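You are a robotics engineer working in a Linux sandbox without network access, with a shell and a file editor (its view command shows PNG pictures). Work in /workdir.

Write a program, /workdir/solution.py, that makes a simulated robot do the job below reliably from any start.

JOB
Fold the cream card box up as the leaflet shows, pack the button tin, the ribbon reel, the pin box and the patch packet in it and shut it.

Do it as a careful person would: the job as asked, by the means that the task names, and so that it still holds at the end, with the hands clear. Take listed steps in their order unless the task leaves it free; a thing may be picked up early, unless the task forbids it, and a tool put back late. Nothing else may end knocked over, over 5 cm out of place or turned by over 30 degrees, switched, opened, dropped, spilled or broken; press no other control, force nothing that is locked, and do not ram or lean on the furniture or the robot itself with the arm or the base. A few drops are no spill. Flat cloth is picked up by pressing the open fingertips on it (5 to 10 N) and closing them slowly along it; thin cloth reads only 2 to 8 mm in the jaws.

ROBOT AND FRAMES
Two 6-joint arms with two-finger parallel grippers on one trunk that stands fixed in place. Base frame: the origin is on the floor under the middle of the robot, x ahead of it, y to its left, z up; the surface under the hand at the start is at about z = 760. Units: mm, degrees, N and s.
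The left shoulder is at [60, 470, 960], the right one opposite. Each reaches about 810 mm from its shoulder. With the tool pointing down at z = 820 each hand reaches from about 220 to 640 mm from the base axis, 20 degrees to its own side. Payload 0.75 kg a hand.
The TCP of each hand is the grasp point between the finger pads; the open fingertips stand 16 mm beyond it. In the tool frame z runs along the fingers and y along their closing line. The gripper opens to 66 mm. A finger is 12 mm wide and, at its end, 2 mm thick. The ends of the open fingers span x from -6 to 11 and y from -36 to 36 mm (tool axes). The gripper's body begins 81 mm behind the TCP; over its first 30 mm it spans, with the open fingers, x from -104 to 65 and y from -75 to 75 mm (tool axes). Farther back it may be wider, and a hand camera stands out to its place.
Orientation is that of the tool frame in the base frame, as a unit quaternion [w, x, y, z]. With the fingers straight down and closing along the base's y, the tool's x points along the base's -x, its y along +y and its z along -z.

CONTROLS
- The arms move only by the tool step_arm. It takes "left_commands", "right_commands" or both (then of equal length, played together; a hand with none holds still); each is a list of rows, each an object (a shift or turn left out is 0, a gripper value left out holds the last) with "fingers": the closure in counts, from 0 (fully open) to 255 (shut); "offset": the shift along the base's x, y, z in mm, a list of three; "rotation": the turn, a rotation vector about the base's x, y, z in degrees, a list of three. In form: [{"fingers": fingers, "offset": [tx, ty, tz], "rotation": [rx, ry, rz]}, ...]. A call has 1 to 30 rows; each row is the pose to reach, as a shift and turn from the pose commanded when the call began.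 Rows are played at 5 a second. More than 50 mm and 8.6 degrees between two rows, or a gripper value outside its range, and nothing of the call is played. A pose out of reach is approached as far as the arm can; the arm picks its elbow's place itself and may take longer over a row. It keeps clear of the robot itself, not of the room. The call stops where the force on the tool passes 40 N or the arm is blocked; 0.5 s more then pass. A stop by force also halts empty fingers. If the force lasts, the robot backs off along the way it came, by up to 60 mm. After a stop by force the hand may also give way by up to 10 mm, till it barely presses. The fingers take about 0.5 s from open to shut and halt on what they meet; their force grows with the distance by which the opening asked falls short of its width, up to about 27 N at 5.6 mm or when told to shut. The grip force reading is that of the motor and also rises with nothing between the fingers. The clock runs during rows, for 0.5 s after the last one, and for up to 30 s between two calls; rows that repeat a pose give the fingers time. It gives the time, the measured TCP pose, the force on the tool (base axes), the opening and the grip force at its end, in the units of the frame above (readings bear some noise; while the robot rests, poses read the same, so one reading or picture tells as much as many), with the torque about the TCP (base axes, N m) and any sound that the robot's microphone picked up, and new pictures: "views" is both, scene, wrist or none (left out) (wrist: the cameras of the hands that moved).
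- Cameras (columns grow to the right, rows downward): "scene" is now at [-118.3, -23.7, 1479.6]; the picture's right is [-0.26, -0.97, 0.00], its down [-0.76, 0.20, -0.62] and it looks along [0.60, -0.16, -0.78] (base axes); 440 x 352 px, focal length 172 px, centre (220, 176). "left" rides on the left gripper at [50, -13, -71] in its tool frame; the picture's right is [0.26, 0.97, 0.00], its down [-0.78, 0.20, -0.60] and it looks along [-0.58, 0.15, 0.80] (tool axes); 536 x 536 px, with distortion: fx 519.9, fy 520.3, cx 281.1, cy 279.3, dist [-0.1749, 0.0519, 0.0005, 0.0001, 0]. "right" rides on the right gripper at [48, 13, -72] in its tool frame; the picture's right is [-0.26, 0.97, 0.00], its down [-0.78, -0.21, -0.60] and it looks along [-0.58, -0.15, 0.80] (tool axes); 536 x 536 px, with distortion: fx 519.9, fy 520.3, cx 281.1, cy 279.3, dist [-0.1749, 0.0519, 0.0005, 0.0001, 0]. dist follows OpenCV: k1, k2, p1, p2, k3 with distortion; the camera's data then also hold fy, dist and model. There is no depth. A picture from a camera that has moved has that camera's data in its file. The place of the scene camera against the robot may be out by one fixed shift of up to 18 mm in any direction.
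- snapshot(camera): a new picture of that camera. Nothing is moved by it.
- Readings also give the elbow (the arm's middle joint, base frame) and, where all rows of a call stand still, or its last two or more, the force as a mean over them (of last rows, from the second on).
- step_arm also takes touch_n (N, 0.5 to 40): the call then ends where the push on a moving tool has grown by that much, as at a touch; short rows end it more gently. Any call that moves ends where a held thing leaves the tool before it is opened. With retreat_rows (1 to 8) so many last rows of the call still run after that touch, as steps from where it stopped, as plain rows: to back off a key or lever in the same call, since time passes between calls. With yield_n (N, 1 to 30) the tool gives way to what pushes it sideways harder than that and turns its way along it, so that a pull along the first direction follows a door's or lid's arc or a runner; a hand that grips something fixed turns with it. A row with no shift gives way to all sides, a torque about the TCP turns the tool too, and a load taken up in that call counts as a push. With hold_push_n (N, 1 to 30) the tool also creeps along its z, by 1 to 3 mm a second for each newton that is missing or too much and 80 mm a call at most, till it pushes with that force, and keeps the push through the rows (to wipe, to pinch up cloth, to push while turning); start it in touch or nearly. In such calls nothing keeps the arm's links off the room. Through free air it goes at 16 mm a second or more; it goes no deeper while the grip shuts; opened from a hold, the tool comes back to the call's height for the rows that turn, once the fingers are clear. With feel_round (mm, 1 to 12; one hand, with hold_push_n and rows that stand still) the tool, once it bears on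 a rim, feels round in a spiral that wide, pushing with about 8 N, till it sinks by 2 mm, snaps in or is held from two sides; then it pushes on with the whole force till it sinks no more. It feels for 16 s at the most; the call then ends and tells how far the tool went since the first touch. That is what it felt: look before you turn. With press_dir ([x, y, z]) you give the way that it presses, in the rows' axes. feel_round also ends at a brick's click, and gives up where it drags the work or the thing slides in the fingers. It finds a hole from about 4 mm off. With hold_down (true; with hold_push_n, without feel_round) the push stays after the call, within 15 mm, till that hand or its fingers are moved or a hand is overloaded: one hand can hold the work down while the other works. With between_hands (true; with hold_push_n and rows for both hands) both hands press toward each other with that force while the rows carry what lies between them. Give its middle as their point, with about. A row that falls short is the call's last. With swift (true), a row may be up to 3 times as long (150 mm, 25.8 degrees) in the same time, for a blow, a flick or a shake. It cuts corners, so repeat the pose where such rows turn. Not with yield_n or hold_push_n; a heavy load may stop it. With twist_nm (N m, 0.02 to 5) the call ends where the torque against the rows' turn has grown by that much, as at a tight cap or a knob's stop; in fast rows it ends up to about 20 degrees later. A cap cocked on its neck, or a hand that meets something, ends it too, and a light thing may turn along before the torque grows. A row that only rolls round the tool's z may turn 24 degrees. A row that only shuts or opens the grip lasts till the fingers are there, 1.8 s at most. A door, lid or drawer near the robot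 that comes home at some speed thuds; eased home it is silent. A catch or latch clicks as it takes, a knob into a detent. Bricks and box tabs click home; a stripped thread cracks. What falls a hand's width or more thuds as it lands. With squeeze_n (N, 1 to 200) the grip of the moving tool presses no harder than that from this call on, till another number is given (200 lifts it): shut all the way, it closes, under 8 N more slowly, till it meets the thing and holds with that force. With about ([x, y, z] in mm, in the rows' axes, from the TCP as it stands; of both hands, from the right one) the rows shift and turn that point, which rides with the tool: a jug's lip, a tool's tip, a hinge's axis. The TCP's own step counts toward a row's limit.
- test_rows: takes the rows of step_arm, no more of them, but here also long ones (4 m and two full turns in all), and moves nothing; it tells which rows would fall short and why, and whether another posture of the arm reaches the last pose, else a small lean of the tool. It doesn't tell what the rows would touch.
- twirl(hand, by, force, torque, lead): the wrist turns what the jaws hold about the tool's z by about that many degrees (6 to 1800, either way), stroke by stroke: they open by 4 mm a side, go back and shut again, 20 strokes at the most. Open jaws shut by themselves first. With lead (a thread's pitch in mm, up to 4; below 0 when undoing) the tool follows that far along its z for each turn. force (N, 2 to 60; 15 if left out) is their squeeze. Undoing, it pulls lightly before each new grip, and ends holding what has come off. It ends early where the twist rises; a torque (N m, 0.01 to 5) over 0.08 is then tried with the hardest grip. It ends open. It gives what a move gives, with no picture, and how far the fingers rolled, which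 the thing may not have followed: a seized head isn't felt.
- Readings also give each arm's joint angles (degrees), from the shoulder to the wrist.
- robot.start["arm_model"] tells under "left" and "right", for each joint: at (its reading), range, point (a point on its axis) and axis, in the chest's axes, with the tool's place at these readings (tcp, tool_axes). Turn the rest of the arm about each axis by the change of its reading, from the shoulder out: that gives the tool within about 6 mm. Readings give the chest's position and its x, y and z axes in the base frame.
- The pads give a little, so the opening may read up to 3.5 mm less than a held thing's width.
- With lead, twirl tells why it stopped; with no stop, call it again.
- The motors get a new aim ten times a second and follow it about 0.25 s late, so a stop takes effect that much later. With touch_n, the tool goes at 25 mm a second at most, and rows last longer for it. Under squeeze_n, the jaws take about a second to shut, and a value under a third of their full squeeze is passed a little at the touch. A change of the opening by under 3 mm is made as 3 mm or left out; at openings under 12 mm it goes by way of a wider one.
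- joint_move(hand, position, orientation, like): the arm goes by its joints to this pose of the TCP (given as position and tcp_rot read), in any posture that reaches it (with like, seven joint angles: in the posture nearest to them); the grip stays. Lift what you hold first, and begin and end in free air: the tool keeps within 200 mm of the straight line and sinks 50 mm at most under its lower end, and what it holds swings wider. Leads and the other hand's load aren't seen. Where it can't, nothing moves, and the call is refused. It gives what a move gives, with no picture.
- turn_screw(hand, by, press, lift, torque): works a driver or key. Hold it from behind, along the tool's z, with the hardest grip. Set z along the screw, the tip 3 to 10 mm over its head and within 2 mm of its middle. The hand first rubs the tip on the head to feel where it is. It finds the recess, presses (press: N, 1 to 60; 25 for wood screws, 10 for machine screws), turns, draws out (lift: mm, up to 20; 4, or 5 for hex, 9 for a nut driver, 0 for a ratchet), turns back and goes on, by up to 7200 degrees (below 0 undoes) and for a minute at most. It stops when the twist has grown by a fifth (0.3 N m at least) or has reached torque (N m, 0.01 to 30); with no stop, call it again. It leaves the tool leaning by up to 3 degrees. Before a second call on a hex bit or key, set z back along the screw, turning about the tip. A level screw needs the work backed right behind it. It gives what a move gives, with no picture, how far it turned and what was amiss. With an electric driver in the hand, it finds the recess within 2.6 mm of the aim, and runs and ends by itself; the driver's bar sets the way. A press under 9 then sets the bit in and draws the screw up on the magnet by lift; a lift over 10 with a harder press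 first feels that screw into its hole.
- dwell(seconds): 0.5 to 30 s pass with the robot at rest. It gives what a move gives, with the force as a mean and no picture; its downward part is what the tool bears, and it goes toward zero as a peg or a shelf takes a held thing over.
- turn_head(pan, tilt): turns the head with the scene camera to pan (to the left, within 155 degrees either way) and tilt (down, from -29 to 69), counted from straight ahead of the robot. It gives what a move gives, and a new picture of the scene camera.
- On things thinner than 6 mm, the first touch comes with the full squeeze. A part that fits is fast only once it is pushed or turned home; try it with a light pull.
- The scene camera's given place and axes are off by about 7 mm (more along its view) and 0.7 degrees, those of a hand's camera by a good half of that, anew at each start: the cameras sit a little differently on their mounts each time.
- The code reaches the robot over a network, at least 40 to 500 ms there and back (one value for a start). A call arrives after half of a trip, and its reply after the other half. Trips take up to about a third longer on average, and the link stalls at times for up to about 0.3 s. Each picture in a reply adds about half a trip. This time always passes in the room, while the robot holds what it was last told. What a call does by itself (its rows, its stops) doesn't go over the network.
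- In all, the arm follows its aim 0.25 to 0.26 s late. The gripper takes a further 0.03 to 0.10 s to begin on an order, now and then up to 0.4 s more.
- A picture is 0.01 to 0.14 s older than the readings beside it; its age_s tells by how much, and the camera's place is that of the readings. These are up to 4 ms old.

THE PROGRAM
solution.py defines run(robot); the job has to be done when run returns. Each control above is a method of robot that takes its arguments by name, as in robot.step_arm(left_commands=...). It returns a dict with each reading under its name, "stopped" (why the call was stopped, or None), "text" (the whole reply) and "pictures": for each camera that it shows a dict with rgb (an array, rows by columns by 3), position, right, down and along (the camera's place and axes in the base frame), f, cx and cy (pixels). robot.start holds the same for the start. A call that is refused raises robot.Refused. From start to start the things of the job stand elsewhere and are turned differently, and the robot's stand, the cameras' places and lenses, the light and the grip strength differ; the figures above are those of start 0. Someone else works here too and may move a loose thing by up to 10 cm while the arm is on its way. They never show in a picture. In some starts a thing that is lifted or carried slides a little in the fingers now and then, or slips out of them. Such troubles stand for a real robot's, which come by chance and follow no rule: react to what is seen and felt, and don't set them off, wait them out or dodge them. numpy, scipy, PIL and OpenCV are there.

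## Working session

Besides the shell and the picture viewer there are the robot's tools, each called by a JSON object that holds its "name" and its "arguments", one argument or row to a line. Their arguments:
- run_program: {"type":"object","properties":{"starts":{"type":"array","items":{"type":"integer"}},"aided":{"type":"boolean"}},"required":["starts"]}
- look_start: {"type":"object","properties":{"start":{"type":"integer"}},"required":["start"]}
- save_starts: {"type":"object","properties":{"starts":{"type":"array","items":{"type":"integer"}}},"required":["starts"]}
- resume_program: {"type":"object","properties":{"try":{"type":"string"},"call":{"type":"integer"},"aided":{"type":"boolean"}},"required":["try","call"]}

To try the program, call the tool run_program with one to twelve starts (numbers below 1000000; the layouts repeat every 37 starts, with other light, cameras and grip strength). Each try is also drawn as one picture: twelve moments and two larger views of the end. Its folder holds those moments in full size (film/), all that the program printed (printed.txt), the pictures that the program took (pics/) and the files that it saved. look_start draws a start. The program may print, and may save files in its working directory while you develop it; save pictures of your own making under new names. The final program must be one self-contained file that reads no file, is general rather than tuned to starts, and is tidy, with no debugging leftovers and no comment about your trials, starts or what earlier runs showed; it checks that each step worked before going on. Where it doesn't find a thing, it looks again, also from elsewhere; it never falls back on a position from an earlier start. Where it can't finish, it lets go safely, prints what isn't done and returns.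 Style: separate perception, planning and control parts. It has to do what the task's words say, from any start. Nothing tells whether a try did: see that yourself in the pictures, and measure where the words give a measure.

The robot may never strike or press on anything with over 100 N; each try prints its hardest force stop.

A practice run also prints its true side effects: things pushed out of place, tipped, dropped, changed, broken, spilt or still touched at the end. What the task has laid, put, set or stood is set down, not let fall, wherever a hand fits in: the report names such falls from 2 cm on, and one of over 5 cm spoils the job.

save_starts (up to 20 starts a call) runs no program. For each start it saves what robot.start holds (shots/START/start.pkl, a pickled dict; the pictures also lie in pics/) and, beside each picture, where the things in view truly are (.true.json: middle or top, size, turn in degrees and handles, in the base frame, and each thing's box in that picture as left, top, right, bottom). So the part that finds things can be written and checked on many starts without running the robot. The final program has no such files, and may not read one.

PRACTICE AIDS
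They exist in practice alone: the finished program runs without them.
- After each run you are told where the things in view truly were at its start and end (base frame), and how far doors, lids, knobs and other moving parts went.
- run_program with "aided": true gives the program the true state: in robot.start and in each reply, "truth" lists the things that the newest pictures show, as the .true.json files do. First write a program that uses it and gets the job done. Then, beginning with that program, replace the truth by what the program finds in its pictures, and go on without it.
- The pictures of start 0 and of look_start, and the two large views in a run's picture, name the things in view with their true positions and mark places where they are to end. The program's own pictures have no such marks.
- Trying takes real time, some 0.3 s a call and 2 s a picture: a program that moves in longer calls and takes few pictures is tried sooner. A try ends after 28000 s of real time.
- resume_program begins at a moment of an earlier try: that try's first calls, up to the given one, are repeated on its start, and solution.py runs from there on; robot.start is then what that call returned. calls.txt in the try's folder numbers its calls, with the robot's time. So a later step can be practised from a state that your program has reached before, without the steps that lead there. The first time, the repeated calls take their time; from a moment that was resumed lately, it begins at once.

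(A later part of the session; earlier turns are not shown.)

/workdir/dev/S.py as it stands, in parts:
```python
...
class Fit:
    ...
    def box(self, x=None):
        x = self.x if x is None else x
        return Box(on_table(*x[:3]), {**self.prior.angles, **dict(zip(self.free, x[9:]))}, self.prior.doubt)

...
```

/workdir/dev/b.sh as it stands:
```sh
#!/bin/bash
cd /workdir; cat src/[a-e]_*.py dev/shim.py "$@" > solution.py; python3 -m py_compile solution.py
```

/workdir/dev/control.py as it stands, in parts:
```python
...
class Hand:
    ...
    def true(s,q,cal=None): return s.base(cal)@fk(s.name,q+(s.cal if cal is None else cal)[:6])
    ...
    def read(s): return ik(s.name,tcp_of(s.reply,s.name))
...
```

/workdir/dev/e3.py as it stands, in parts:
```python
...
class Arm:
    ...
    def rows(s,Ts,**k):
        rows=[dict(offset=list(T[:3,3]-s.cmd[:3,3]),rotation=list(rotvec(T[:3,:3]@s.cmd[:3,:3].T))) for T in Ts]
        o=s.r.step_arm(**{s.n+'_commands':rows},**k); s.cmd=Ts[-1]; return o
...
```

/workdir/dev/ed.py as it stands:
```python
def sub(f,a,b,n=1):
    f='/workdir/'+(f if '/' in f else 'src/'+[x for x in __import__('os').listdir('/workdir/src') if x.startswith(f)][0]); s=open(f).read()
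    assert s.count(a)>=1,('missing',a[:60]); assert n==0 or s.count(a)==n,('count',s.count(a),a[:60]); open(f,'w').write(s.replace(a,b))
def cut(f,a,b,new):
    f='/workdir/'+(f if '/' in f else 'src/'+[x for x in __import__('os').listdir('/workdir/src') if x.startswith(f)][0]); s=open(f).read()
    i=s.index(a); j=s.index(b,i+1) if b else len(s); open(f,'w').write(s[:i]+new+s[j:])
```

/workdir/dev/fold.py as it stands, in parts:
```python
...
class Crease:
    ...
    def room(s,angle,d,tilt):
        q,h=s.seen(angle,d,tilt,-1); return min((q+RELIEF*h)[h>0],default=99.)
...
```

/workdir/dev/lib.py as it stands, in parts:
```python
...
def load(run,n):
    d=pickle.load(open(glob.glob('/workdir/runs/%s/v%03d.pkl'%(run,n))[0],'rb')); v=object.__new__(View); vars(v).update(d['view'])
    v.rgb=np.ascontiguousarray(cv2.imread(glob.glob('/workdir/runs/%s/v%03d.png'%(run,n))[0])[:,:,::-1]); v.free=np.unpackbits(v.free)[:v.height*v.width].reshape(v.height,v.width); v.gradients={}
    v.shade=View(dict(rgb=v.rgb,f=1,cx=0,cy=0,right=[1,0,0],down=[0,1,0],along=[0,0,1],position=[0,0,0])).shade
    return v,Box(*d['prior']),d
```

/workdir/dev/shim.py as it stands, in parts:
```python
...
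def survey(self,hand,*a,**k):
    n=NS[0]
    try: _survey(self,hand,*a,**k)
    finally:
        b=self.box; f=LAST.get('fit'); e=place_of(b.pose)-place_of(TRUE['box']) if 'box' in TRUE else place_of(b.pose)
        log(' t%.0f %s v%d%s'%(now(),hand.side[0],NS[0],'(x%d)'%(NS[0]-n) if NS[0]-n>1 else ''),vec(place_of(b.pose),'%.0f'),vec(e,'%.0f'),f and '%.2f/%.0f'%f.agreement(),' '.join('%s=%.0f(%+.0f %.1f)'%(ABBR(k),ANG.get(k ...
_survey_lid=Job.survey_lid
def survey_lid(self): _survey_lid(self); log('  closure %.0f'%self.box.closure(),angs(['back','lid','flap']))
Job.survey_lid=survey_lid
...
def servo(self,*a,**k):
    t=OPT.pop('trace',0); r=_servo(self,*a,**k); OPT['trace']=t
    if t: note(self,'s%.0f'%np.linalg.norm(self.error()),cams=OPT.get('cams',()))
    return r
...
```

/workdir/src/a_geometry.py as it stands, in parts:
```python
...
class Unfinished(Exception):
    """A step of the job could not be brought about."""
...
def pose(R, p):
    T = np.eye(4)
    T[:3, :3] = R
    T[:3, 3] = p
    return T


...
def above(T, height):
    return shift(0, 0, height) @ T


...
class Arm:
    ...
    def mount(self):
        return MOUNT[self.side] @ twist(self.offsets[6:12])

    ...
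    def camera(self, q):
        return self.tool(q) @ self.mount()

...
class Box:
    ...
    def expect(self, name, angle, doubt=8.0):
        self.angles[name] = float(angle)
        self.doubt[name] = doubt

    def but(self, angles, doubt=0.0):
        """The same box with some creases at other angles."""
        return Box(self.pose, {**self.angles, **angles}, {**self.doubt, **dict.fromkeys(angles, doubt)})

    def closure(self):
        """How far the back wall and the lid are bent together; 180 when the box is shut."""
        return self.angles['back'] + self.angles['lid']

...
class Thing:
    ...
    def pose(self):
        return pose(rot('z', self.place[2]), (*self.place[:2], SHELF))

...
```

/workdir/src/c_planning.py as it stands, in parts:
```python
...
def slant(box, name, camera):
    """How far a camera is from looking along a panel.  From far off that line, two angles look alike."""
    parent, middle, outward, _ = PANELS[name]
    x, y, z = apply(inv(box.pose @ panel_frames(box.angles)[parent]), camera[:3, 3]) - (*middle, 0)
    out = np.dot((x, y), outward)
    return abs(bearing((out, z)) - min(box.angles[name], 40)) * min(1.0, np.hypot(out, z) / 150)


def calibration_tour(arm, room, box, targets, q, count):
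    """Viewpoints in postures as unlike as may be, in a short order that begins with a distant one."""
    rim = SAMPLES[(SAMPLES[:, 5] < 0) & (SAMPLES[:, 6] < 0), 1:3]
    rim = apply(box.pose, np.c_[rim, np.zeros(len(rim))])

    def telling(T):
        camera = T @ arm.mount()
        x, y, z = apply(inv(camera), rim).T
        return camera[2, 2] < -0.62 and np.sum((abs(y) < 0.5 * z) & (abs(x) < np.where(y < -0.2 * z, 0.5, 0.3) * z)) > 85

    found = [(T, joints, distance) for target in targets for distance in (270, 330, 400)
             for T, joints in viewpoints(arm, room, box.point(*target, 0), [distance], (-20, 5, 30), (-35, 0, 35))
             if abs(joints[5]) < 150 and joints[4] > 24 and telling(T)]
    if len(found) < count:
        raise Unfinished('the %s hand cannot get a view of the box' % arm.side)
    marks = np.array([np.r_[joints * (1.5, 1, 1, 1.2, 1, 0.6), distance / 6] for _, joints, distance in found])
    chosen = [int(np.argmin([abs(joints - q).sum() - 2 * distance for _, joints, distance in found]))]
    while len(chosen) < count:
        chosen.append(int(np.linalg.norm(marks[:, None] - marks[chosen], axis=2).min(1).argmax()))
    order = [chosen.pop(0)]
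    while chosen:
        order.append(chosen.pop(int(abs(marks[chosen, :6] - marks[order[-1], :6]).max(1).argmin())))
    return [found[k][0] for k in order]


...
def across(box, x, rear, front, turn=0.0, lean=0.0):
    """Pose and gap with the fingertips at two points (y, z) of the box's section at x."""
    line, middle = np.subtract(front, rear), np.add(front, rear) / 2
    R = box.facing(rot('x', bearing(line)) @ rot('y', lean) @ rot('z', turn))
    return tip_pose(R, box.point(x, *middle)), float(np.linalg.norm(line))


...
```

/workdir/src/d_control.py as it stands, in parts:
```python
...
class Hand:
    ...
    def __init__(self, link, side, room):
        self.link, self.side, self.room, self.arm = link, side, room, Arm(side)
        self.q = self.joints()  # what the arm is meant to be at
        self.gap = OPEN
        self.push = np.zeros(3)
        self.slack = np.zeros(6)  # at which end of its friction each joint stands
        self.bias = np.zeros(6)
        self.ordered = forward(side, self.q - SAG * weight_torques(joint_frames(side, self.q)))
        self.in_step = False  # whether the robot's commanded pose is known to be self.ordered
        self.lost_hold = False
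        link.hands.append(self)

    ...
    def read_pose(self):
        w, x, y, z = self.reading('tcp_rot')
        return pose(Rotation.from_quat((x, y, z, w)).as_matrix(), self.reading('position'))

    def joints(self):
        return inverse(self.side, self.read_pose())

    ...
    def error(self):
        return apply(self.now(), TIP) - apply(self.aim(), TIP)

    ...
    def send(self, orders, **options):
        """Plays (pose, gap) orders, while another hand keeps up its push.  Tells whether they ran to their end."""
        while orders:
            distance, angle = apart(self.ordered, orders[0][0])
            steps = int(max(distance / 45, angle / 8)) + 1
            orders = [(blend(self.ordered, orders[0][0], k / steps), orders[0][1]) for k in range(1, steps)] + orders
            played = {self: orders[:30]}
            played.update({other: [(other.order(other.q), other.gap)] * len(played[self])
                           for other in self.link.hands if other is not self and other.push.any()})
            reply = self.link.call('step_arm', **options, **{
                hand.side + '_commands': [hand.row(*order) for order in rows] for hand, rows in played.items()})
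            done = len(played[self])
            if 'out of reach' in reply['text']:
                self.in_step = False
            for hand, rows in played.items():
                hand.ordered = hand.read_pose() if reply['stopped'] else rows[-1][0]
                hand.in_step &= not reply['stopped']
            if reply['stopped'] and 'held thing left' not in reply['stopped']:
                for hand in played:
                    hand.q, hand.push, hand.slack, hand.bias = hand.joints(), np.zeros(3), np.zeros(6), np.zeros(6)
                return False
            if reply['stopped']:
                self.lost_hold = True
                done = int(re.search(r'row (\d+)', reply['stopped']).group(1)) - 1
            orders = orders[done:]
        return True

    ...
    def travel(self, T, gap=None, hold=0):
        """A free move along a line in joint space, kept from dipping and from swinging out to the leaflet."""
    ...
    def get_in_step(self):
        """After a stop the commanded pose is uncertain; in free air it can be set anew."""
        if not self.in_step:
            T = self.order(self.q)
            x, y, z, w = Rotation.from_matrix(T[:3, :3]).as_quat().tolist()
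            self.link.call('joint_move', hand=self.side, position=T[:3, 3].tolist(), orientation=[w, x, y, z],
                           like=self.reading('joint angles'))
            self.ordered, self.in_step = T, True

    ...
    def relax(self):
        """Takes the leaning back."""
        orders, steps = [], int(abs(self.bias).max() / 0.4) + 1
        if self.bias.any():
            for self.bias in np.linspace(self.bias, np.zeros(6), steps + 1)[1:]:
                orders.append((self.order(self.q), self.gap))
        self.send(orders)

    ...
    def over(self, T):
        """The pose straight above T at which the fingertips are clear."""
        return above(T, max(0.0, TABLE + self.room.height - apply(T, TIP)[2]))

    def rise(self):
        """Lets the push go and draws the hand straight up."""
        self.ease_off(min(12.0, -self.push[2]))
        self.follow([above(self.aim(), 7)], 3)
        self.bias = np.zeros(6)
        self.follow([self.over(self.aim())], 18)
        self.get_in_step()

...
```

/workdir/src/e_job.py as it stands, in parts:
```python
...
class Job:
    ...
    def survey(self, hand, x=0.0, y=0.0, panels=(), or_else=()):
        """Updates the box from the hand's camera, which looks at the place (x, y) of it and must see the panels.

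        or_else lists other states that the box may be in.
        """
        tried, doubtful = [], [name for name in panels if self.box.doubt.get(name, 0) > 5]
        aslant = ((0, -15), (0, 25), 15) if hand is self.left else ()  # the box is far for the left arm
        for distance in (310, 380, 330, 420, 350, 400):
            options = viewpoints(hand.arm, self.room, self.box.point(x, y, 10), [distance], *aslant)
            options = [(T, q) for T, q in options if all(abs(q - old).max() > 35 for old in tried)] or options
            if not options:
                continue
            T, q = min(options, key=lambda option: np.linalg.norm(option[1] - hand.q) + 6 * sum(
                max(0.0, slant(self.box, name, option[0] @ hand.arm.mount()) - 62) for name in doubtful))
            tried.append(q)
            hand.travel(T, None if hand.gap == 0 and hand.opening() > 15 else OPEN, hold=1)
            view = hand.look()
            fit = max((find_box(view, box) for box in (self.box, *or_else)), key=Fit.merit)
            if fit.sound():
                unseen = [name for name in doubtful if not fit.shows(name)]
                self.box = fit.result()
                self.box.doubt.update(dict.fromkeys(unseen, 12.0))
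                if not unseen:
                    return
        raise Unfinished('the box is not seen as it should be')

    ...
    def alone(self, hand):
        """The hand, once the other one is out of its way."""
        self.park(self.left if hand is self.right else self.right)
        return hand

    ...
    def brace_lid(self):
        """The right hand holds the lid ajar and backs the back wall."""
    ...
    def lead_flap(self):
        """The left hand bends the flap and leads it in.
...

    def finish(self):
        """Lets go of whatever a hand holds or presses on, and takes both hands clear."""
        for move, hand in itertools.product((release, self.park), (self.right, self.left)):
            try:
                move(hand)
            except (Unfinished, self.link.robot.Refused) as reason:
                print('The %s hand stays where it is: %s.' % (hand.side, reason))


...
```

View /workdir/v/a.png

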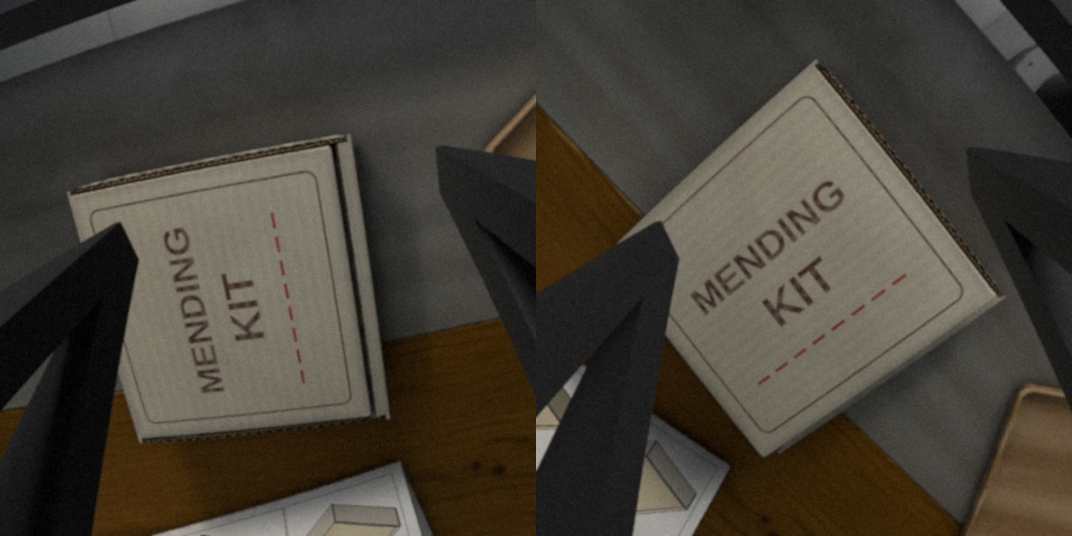

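```bash
cd /workdir/dev && cat > p1.py <<'E'
from ed import *
cut('d',"            for hand, rows in played.items():\n                hand.ordered","            if reply['stopped']:\n                self.lost_hold","""            for hand, rows in played.items():
                hand.ordered = rows[-1][0]
            if reply['stopped']:  # a stop sets the commanded pose of both hands to the measured one
                for hand in self.link.hands:
                    hand.ordered, hand.in_step = hand.read_pose(), False
            if reply['stopped'] and 'held thing left' not in reply['stopped']:
                for hand in self.link.hands:
                    hand.q, hand.push, hand.slack, hand.bias = hand.joints(), np.zeros(3), np.zeros(6), np.zeros(6)
                return False
""")
sub('d',"                self.lost_hold = True\n","")
sub('d',"        self.lost_hold = False\n","")
sub('d',"        if not self.in_step:\n","        if not self.in_step or np.linalg.norm(self.error()) > 10:\n")
sub('c','''def calibration_tour(''','''def view_cost(box, camera, panels):
    """How ill a camera's place suits the telling of some panels' angles.  The lid shows best aslant from the side."""
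    along = box.pose[:3, :3].T @ camera[:3, 2]
    return sum(500 * (1 - abs(along[0])) if name == 'lid' else 6 * max(0.0, slant(box, name, camera) - 62)
               for name in panels)


def calibration_tour(''')
sub('e',"""            T, q = min(options, key=lambda option: np.linalg.norm(option[1] - hand.q) + 6 * sum(
                max(0.0, slant(self.box, name, option[0] @ hand.arm.mount()) - 62) for name in doubtful))
""","""            T, q = min(options, key=lambda option: np.linalg.norm(option[1] - hand.q)
                       + view_cost(self.box, option[0] @ hand.arm.mount(), doubtful))
""")
cut('e','    def survey_lid(self):','    def finish(','''    def survey_lid(self, panels=()):
        """Sees whether the lid has stayed down or sprung up."""
        sprung = self.box.but({'back': 55.0, 'lid': 55.0, 'flap': 60.0}, 12.0)
        self.box = self.box.but({'back': 88.0, 'flap': 90.0})
        self.box.expect('lid', 89, 5.5)
        self.survey(self.alone(self.right), 0, 30, panels, or_else=[sprung])

    def press_lid(self):
        T, gap = across(self.box, 0, (40, 54), (88, 54))
        self.room.height = 110.0
        self.right.travel(self.right.over(T), gap)
        self.right.servo([above(T, 8)], 8, tries=1)
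        self.right.servo([T], 2, limit=10, tries=2)
        self.right.relax()
        self.right.rise()

    def shut(self):
        for _ in range(4):
            if self.box.closure() < 155:
                self.brace_lid()
                self.lead_flap()
                self.survey_lid()
            if self.box.closure() >= 155:
                self.press_lid()
                self.survey_lid(['lid'])
                if self.box.closure() > 174:
                    return
        raise Unfinished('the lid does not stay down')

''')
sub('dev/shim.py',"def survey_lid(self): _survey_lid(self);","def survey_lid(self,*a): _survey_lid(self,*a);")
E
python3 p1.py; ./b.sh; cd ..; grep -l -i thread shots/*/*.json shots/*/pics/*.json 2>/dev/null | head -40 | tr '\n' ' '; ls shots | tr '\n' ' '; ls runs/085_start11/film
```

```text
0 1 10 11 12 13 14 15 16 17 18 19 2 20 21 22 23 24 25 26 27 28 29 3 30 31 32 33 34 35 36 4 5 6 7 8 9 00_0s.png
01_62s.png
02_121s.png
03_195s.png
04_312s.png
05_481s.png
06_779s.png
07_965s.png
08_1190s.png
09_1471s.png
10_1814s.png
11_2219s.png
```

View /workdir/runs/085_start11/film.png

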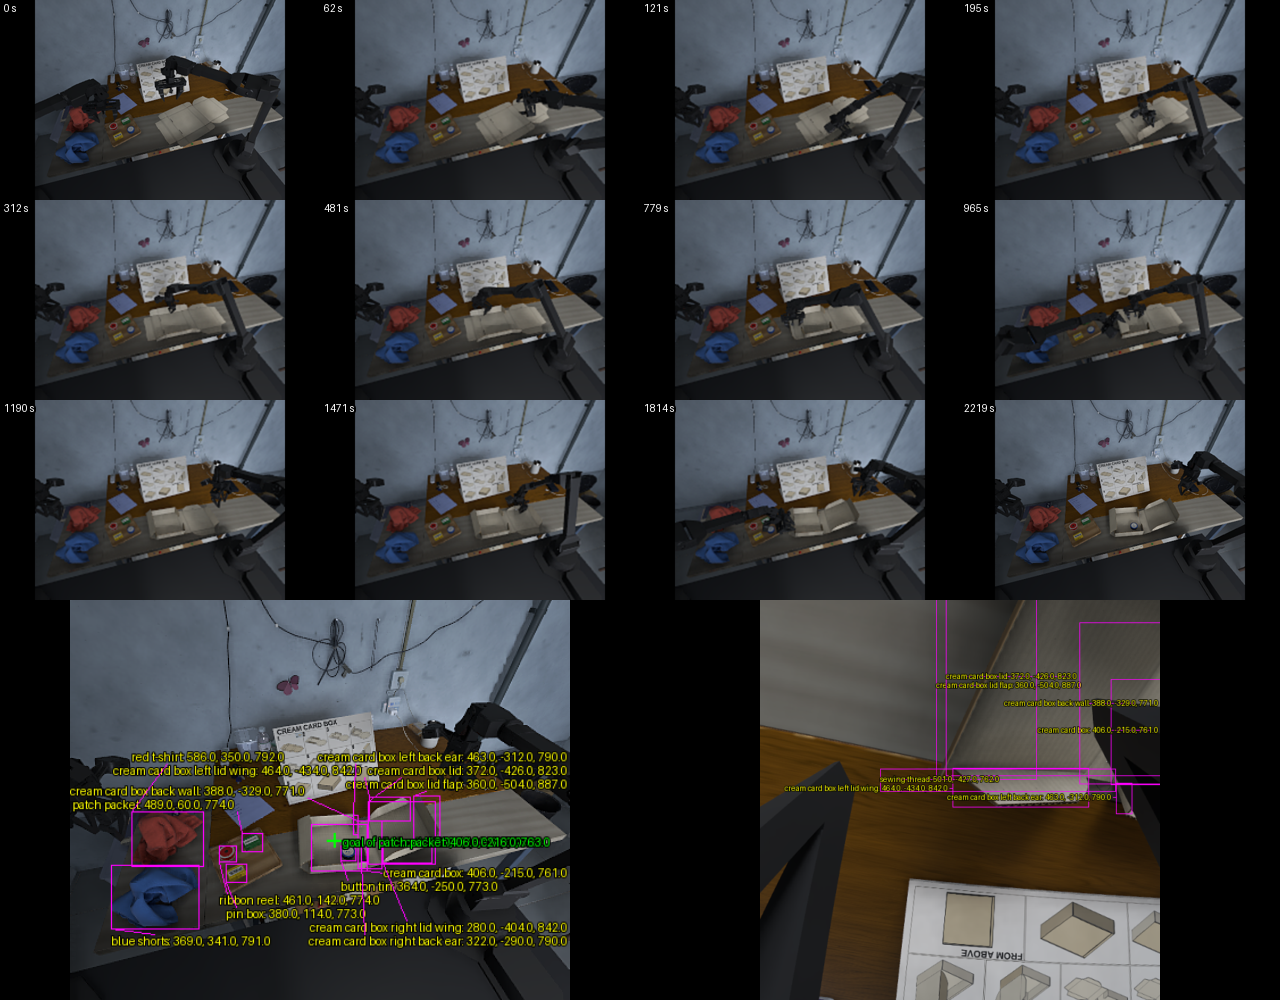

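```bash
cd /workdir && ls shots/11 shots/11/pics; python3 - <<'E'
import json,glob
for s in range(37):
    things={}
    for f in glob.glob('shots/%d/pics/*.true.json'%s):
        d=json.load(open(f))
        for t in (d if isinstance(d,list) else d.get('things',d.get('truth'))): things[t['name']]=t
    b=things['cream card box']
    o=[(n,[round(v) for v in t.get('centre',[0])]) for n,t in things.items() if not any(k in n for k in ('card box','tin','reel','pin box','packet','tray','shorts','shirt'))]
    print(s,[round(v,1) for v in b['centre']],round(b['yaw']%360-180),b.get('tilt'),o)
E
```

```text
shots/11:
pics
start.pkl

shots/11/pics:
000_left.json
000_left.png
000_left.true.json
000_right.json
000_right.png
000_right.true.json
000_scene.json
000_scene.png
000_scene.true.json
0 [397.0, -302.0, 761.0] -6 0 []
1 [403.0, -307.0, 761.0] 3 0 [('handwritten list', [644, 127, 760])]
2 [455.0, -252.0, 761.0] 2 0 []
3 [382.0, -309.0, 761.0] 2 0 []
4 [403.0, -257.0, 761.0] 9 0 []
5 [445.0, -250.0, 761.0] 0 0 []
6 [479.0, -407.0, 761.0] -12 0 []
7 [445.0, -350.0, 762.0] 0 0 []
8 [501.0, -303.0, 761.0] 2 0 []
9 [495.0, -400.0, 761.0] 0 0 []
10 [394.0, -154.0, 761.0] -11 0 []
11 [392.0, -350.0, 762.0] 16 0 []
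12 [510.0, -403.0, 761.0] 1 0 []
13 [461.0, -402.0, 761.0] 10 0 []
14 [347.0, -204.0, 761.0] 5 0 []
15 [423.0, -255.0, 761.0] 3 0 []
16 [377.0, -151.0, 761.0] 1 0 []
17 [392.0, -303.0, 761.0] -6 0 [('handwritten list', [644, 127, 760])]
18 [416.0, -153.0, 761.0] 21 0 []
19 [395.0, -300.0, 761.0] 0 0 [('leaflet', [673, -370, 893])]
20 [435.0, -357.0, 761.0] 0 0 []
21 [445.0, -350.0, 761.0] 0 0 []
22 [450.0, -258.0, 761.0] -2 0 []
23 [445.0, -350.0, 761.0] 0 0 []
24 [434.0, -304.0, 761.0] 2 0 []
25 [401.0, -251.0, 761.0] -14 0 []
26 [434.0, -355.0, 761.0] 7 0 []
27 [405.0, -202.0, 761.0] -2 0 []
28 [445.0, -250.0, 761.0] 0 0 []
29 [426.0, -354.0, 761.0] 1 0 []
30 [459.0, -405.0, 761.0] -7 0 []
31 [367.0, -157.0, 761.0] 2 0 []
32 [423.0, -250.0, 761.0] -6 0 []
33 [445.0, -350.0, 761.0] 0 0 []
34 [474.0, -204.0, 761.0] -11 0 []
35 [399.0, -254.0, 761.0] 22 0 []
36 [389.0, -302.0, 761.0] -6 0 []
```

```bash
cd /workdir && python3 -c "
import cv2,numpy as np
r='runs/085_start11/'
f=lambda n:(255*(cv2.imread(r+'v%03d.png'%n)/255.)**.6).astype(np.uint8)
a=[f(n) for n in (9,27,53,59,67,74)]
cv2.imwrite('v/a.png',np.vstack([np.hstack(a[:3]),np.hstack(a[3:])]))"; grep -h "things\|^ t" runs/085_start11/log.txt | head -16 | cut -c1-80
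```

```text
 t63 cal right [-0.0 -0.3 -0.1 0.8 2.6 0.7 -0.1 0.0 0.0 0.2 0.3 1.5] [-9.2 2.1 0
 t74 r v11 [384 -347 16] [-8 3 0] 0.86/109 
 t112 r v12 [381 -347 16] [-10 3 0] 0.97/178 s-=23(-0 1.0)
 t143 r v13 [379 -347 17] [-10 3 1] 0.83/246 s-=38(-0 0.9)
 t173 r v14 [379 -347 17] [-10 3 -0] 0.77/206 s-=74(-0 0.6)
 t205 r v15 [382 -346 17] [-9 3 0] 0.92/207 s-=83(+0 0.9)
 t224 r v16 [386 -259 -1] [-11 1 0] 0.89/192 
 t265 cal left [-0.5 0.1 -0.2 3.4 0.5 2.6 0.2 0.3 0.3 0.2 3.1 9.9] [-10.6 1.3 0.
 t284 r v27 [387 -259 -1] [-10 1 0] 0.87/110 
 t316 r v28 [385 -259 -1] [-10 2 0] 0.88/207 s+=23(-0 1.0)
 t354 r v29 [383 -260 -0] [-10 3 1] 0.94/235 s+=39(-0 1.0)
 t385 r v30 [382 -261 -0] [-10 3 1] 0.89/296 s+=75(-0 0.8)
 t435 r v31 [379 -264 1] [-9 3 0] 0.90/267 s+=88(-0 0.9)
 t474 r v32 [381 -262 -0] [-11 1 1] 0.81/315 be+=80(-0 0.7)
 t511 r v33 [382 -262 -1] [-11 3 0] 0.82/270 fe+=78(+0 0.7)
 t545 r v34 [379 -265 -0] [-11 2 1] 0.82/283 fe-=82(-2 0.6)
```

View /workdir/v/a.png

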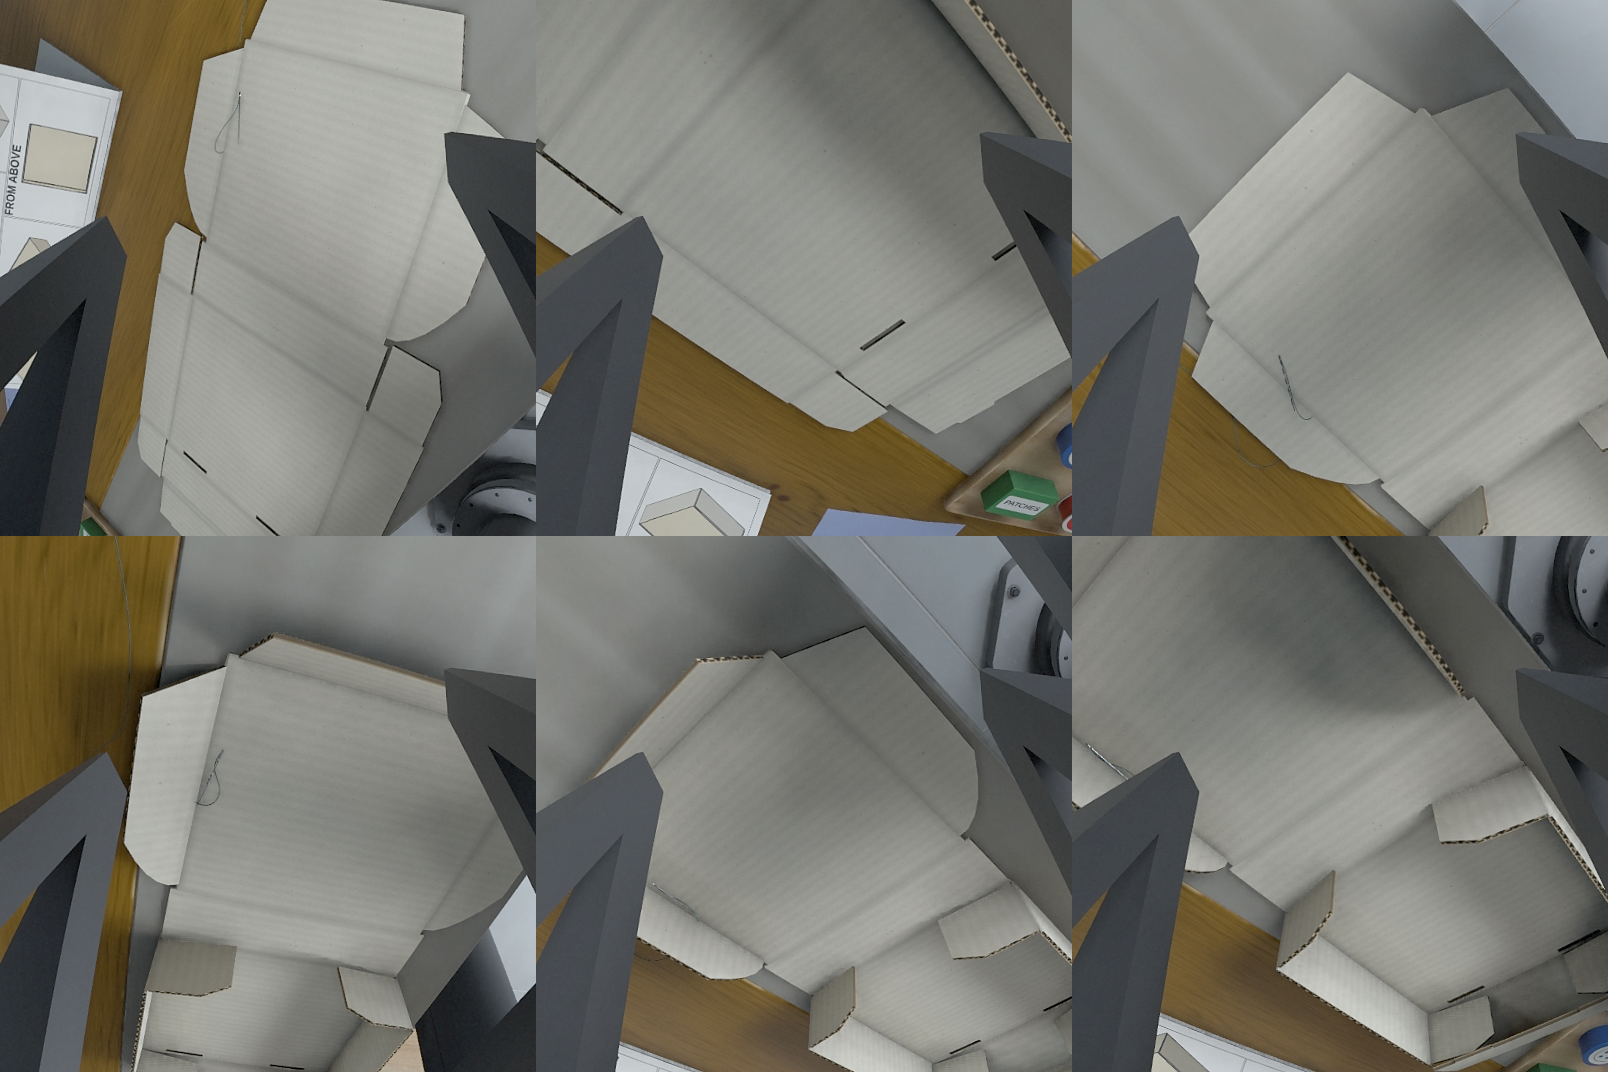

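```bash
cd /workdir; dev/b.sh; wc -l src/*.py dev/shim.py solution.py; python3 -c "import ast;ast.parse(open('solution.py').read())"; ls runs | tail -3; nproc
```

```text
   387 src/a_geometry.py
   454 src/b_perception.py
   440 src/c_planning.py
   417 src/d_control.py
   453 src/e_job.py
   128 dev/shim.py
  2279 solution.py
  4558 total
088_start3
089_start11
090_start11
2
```

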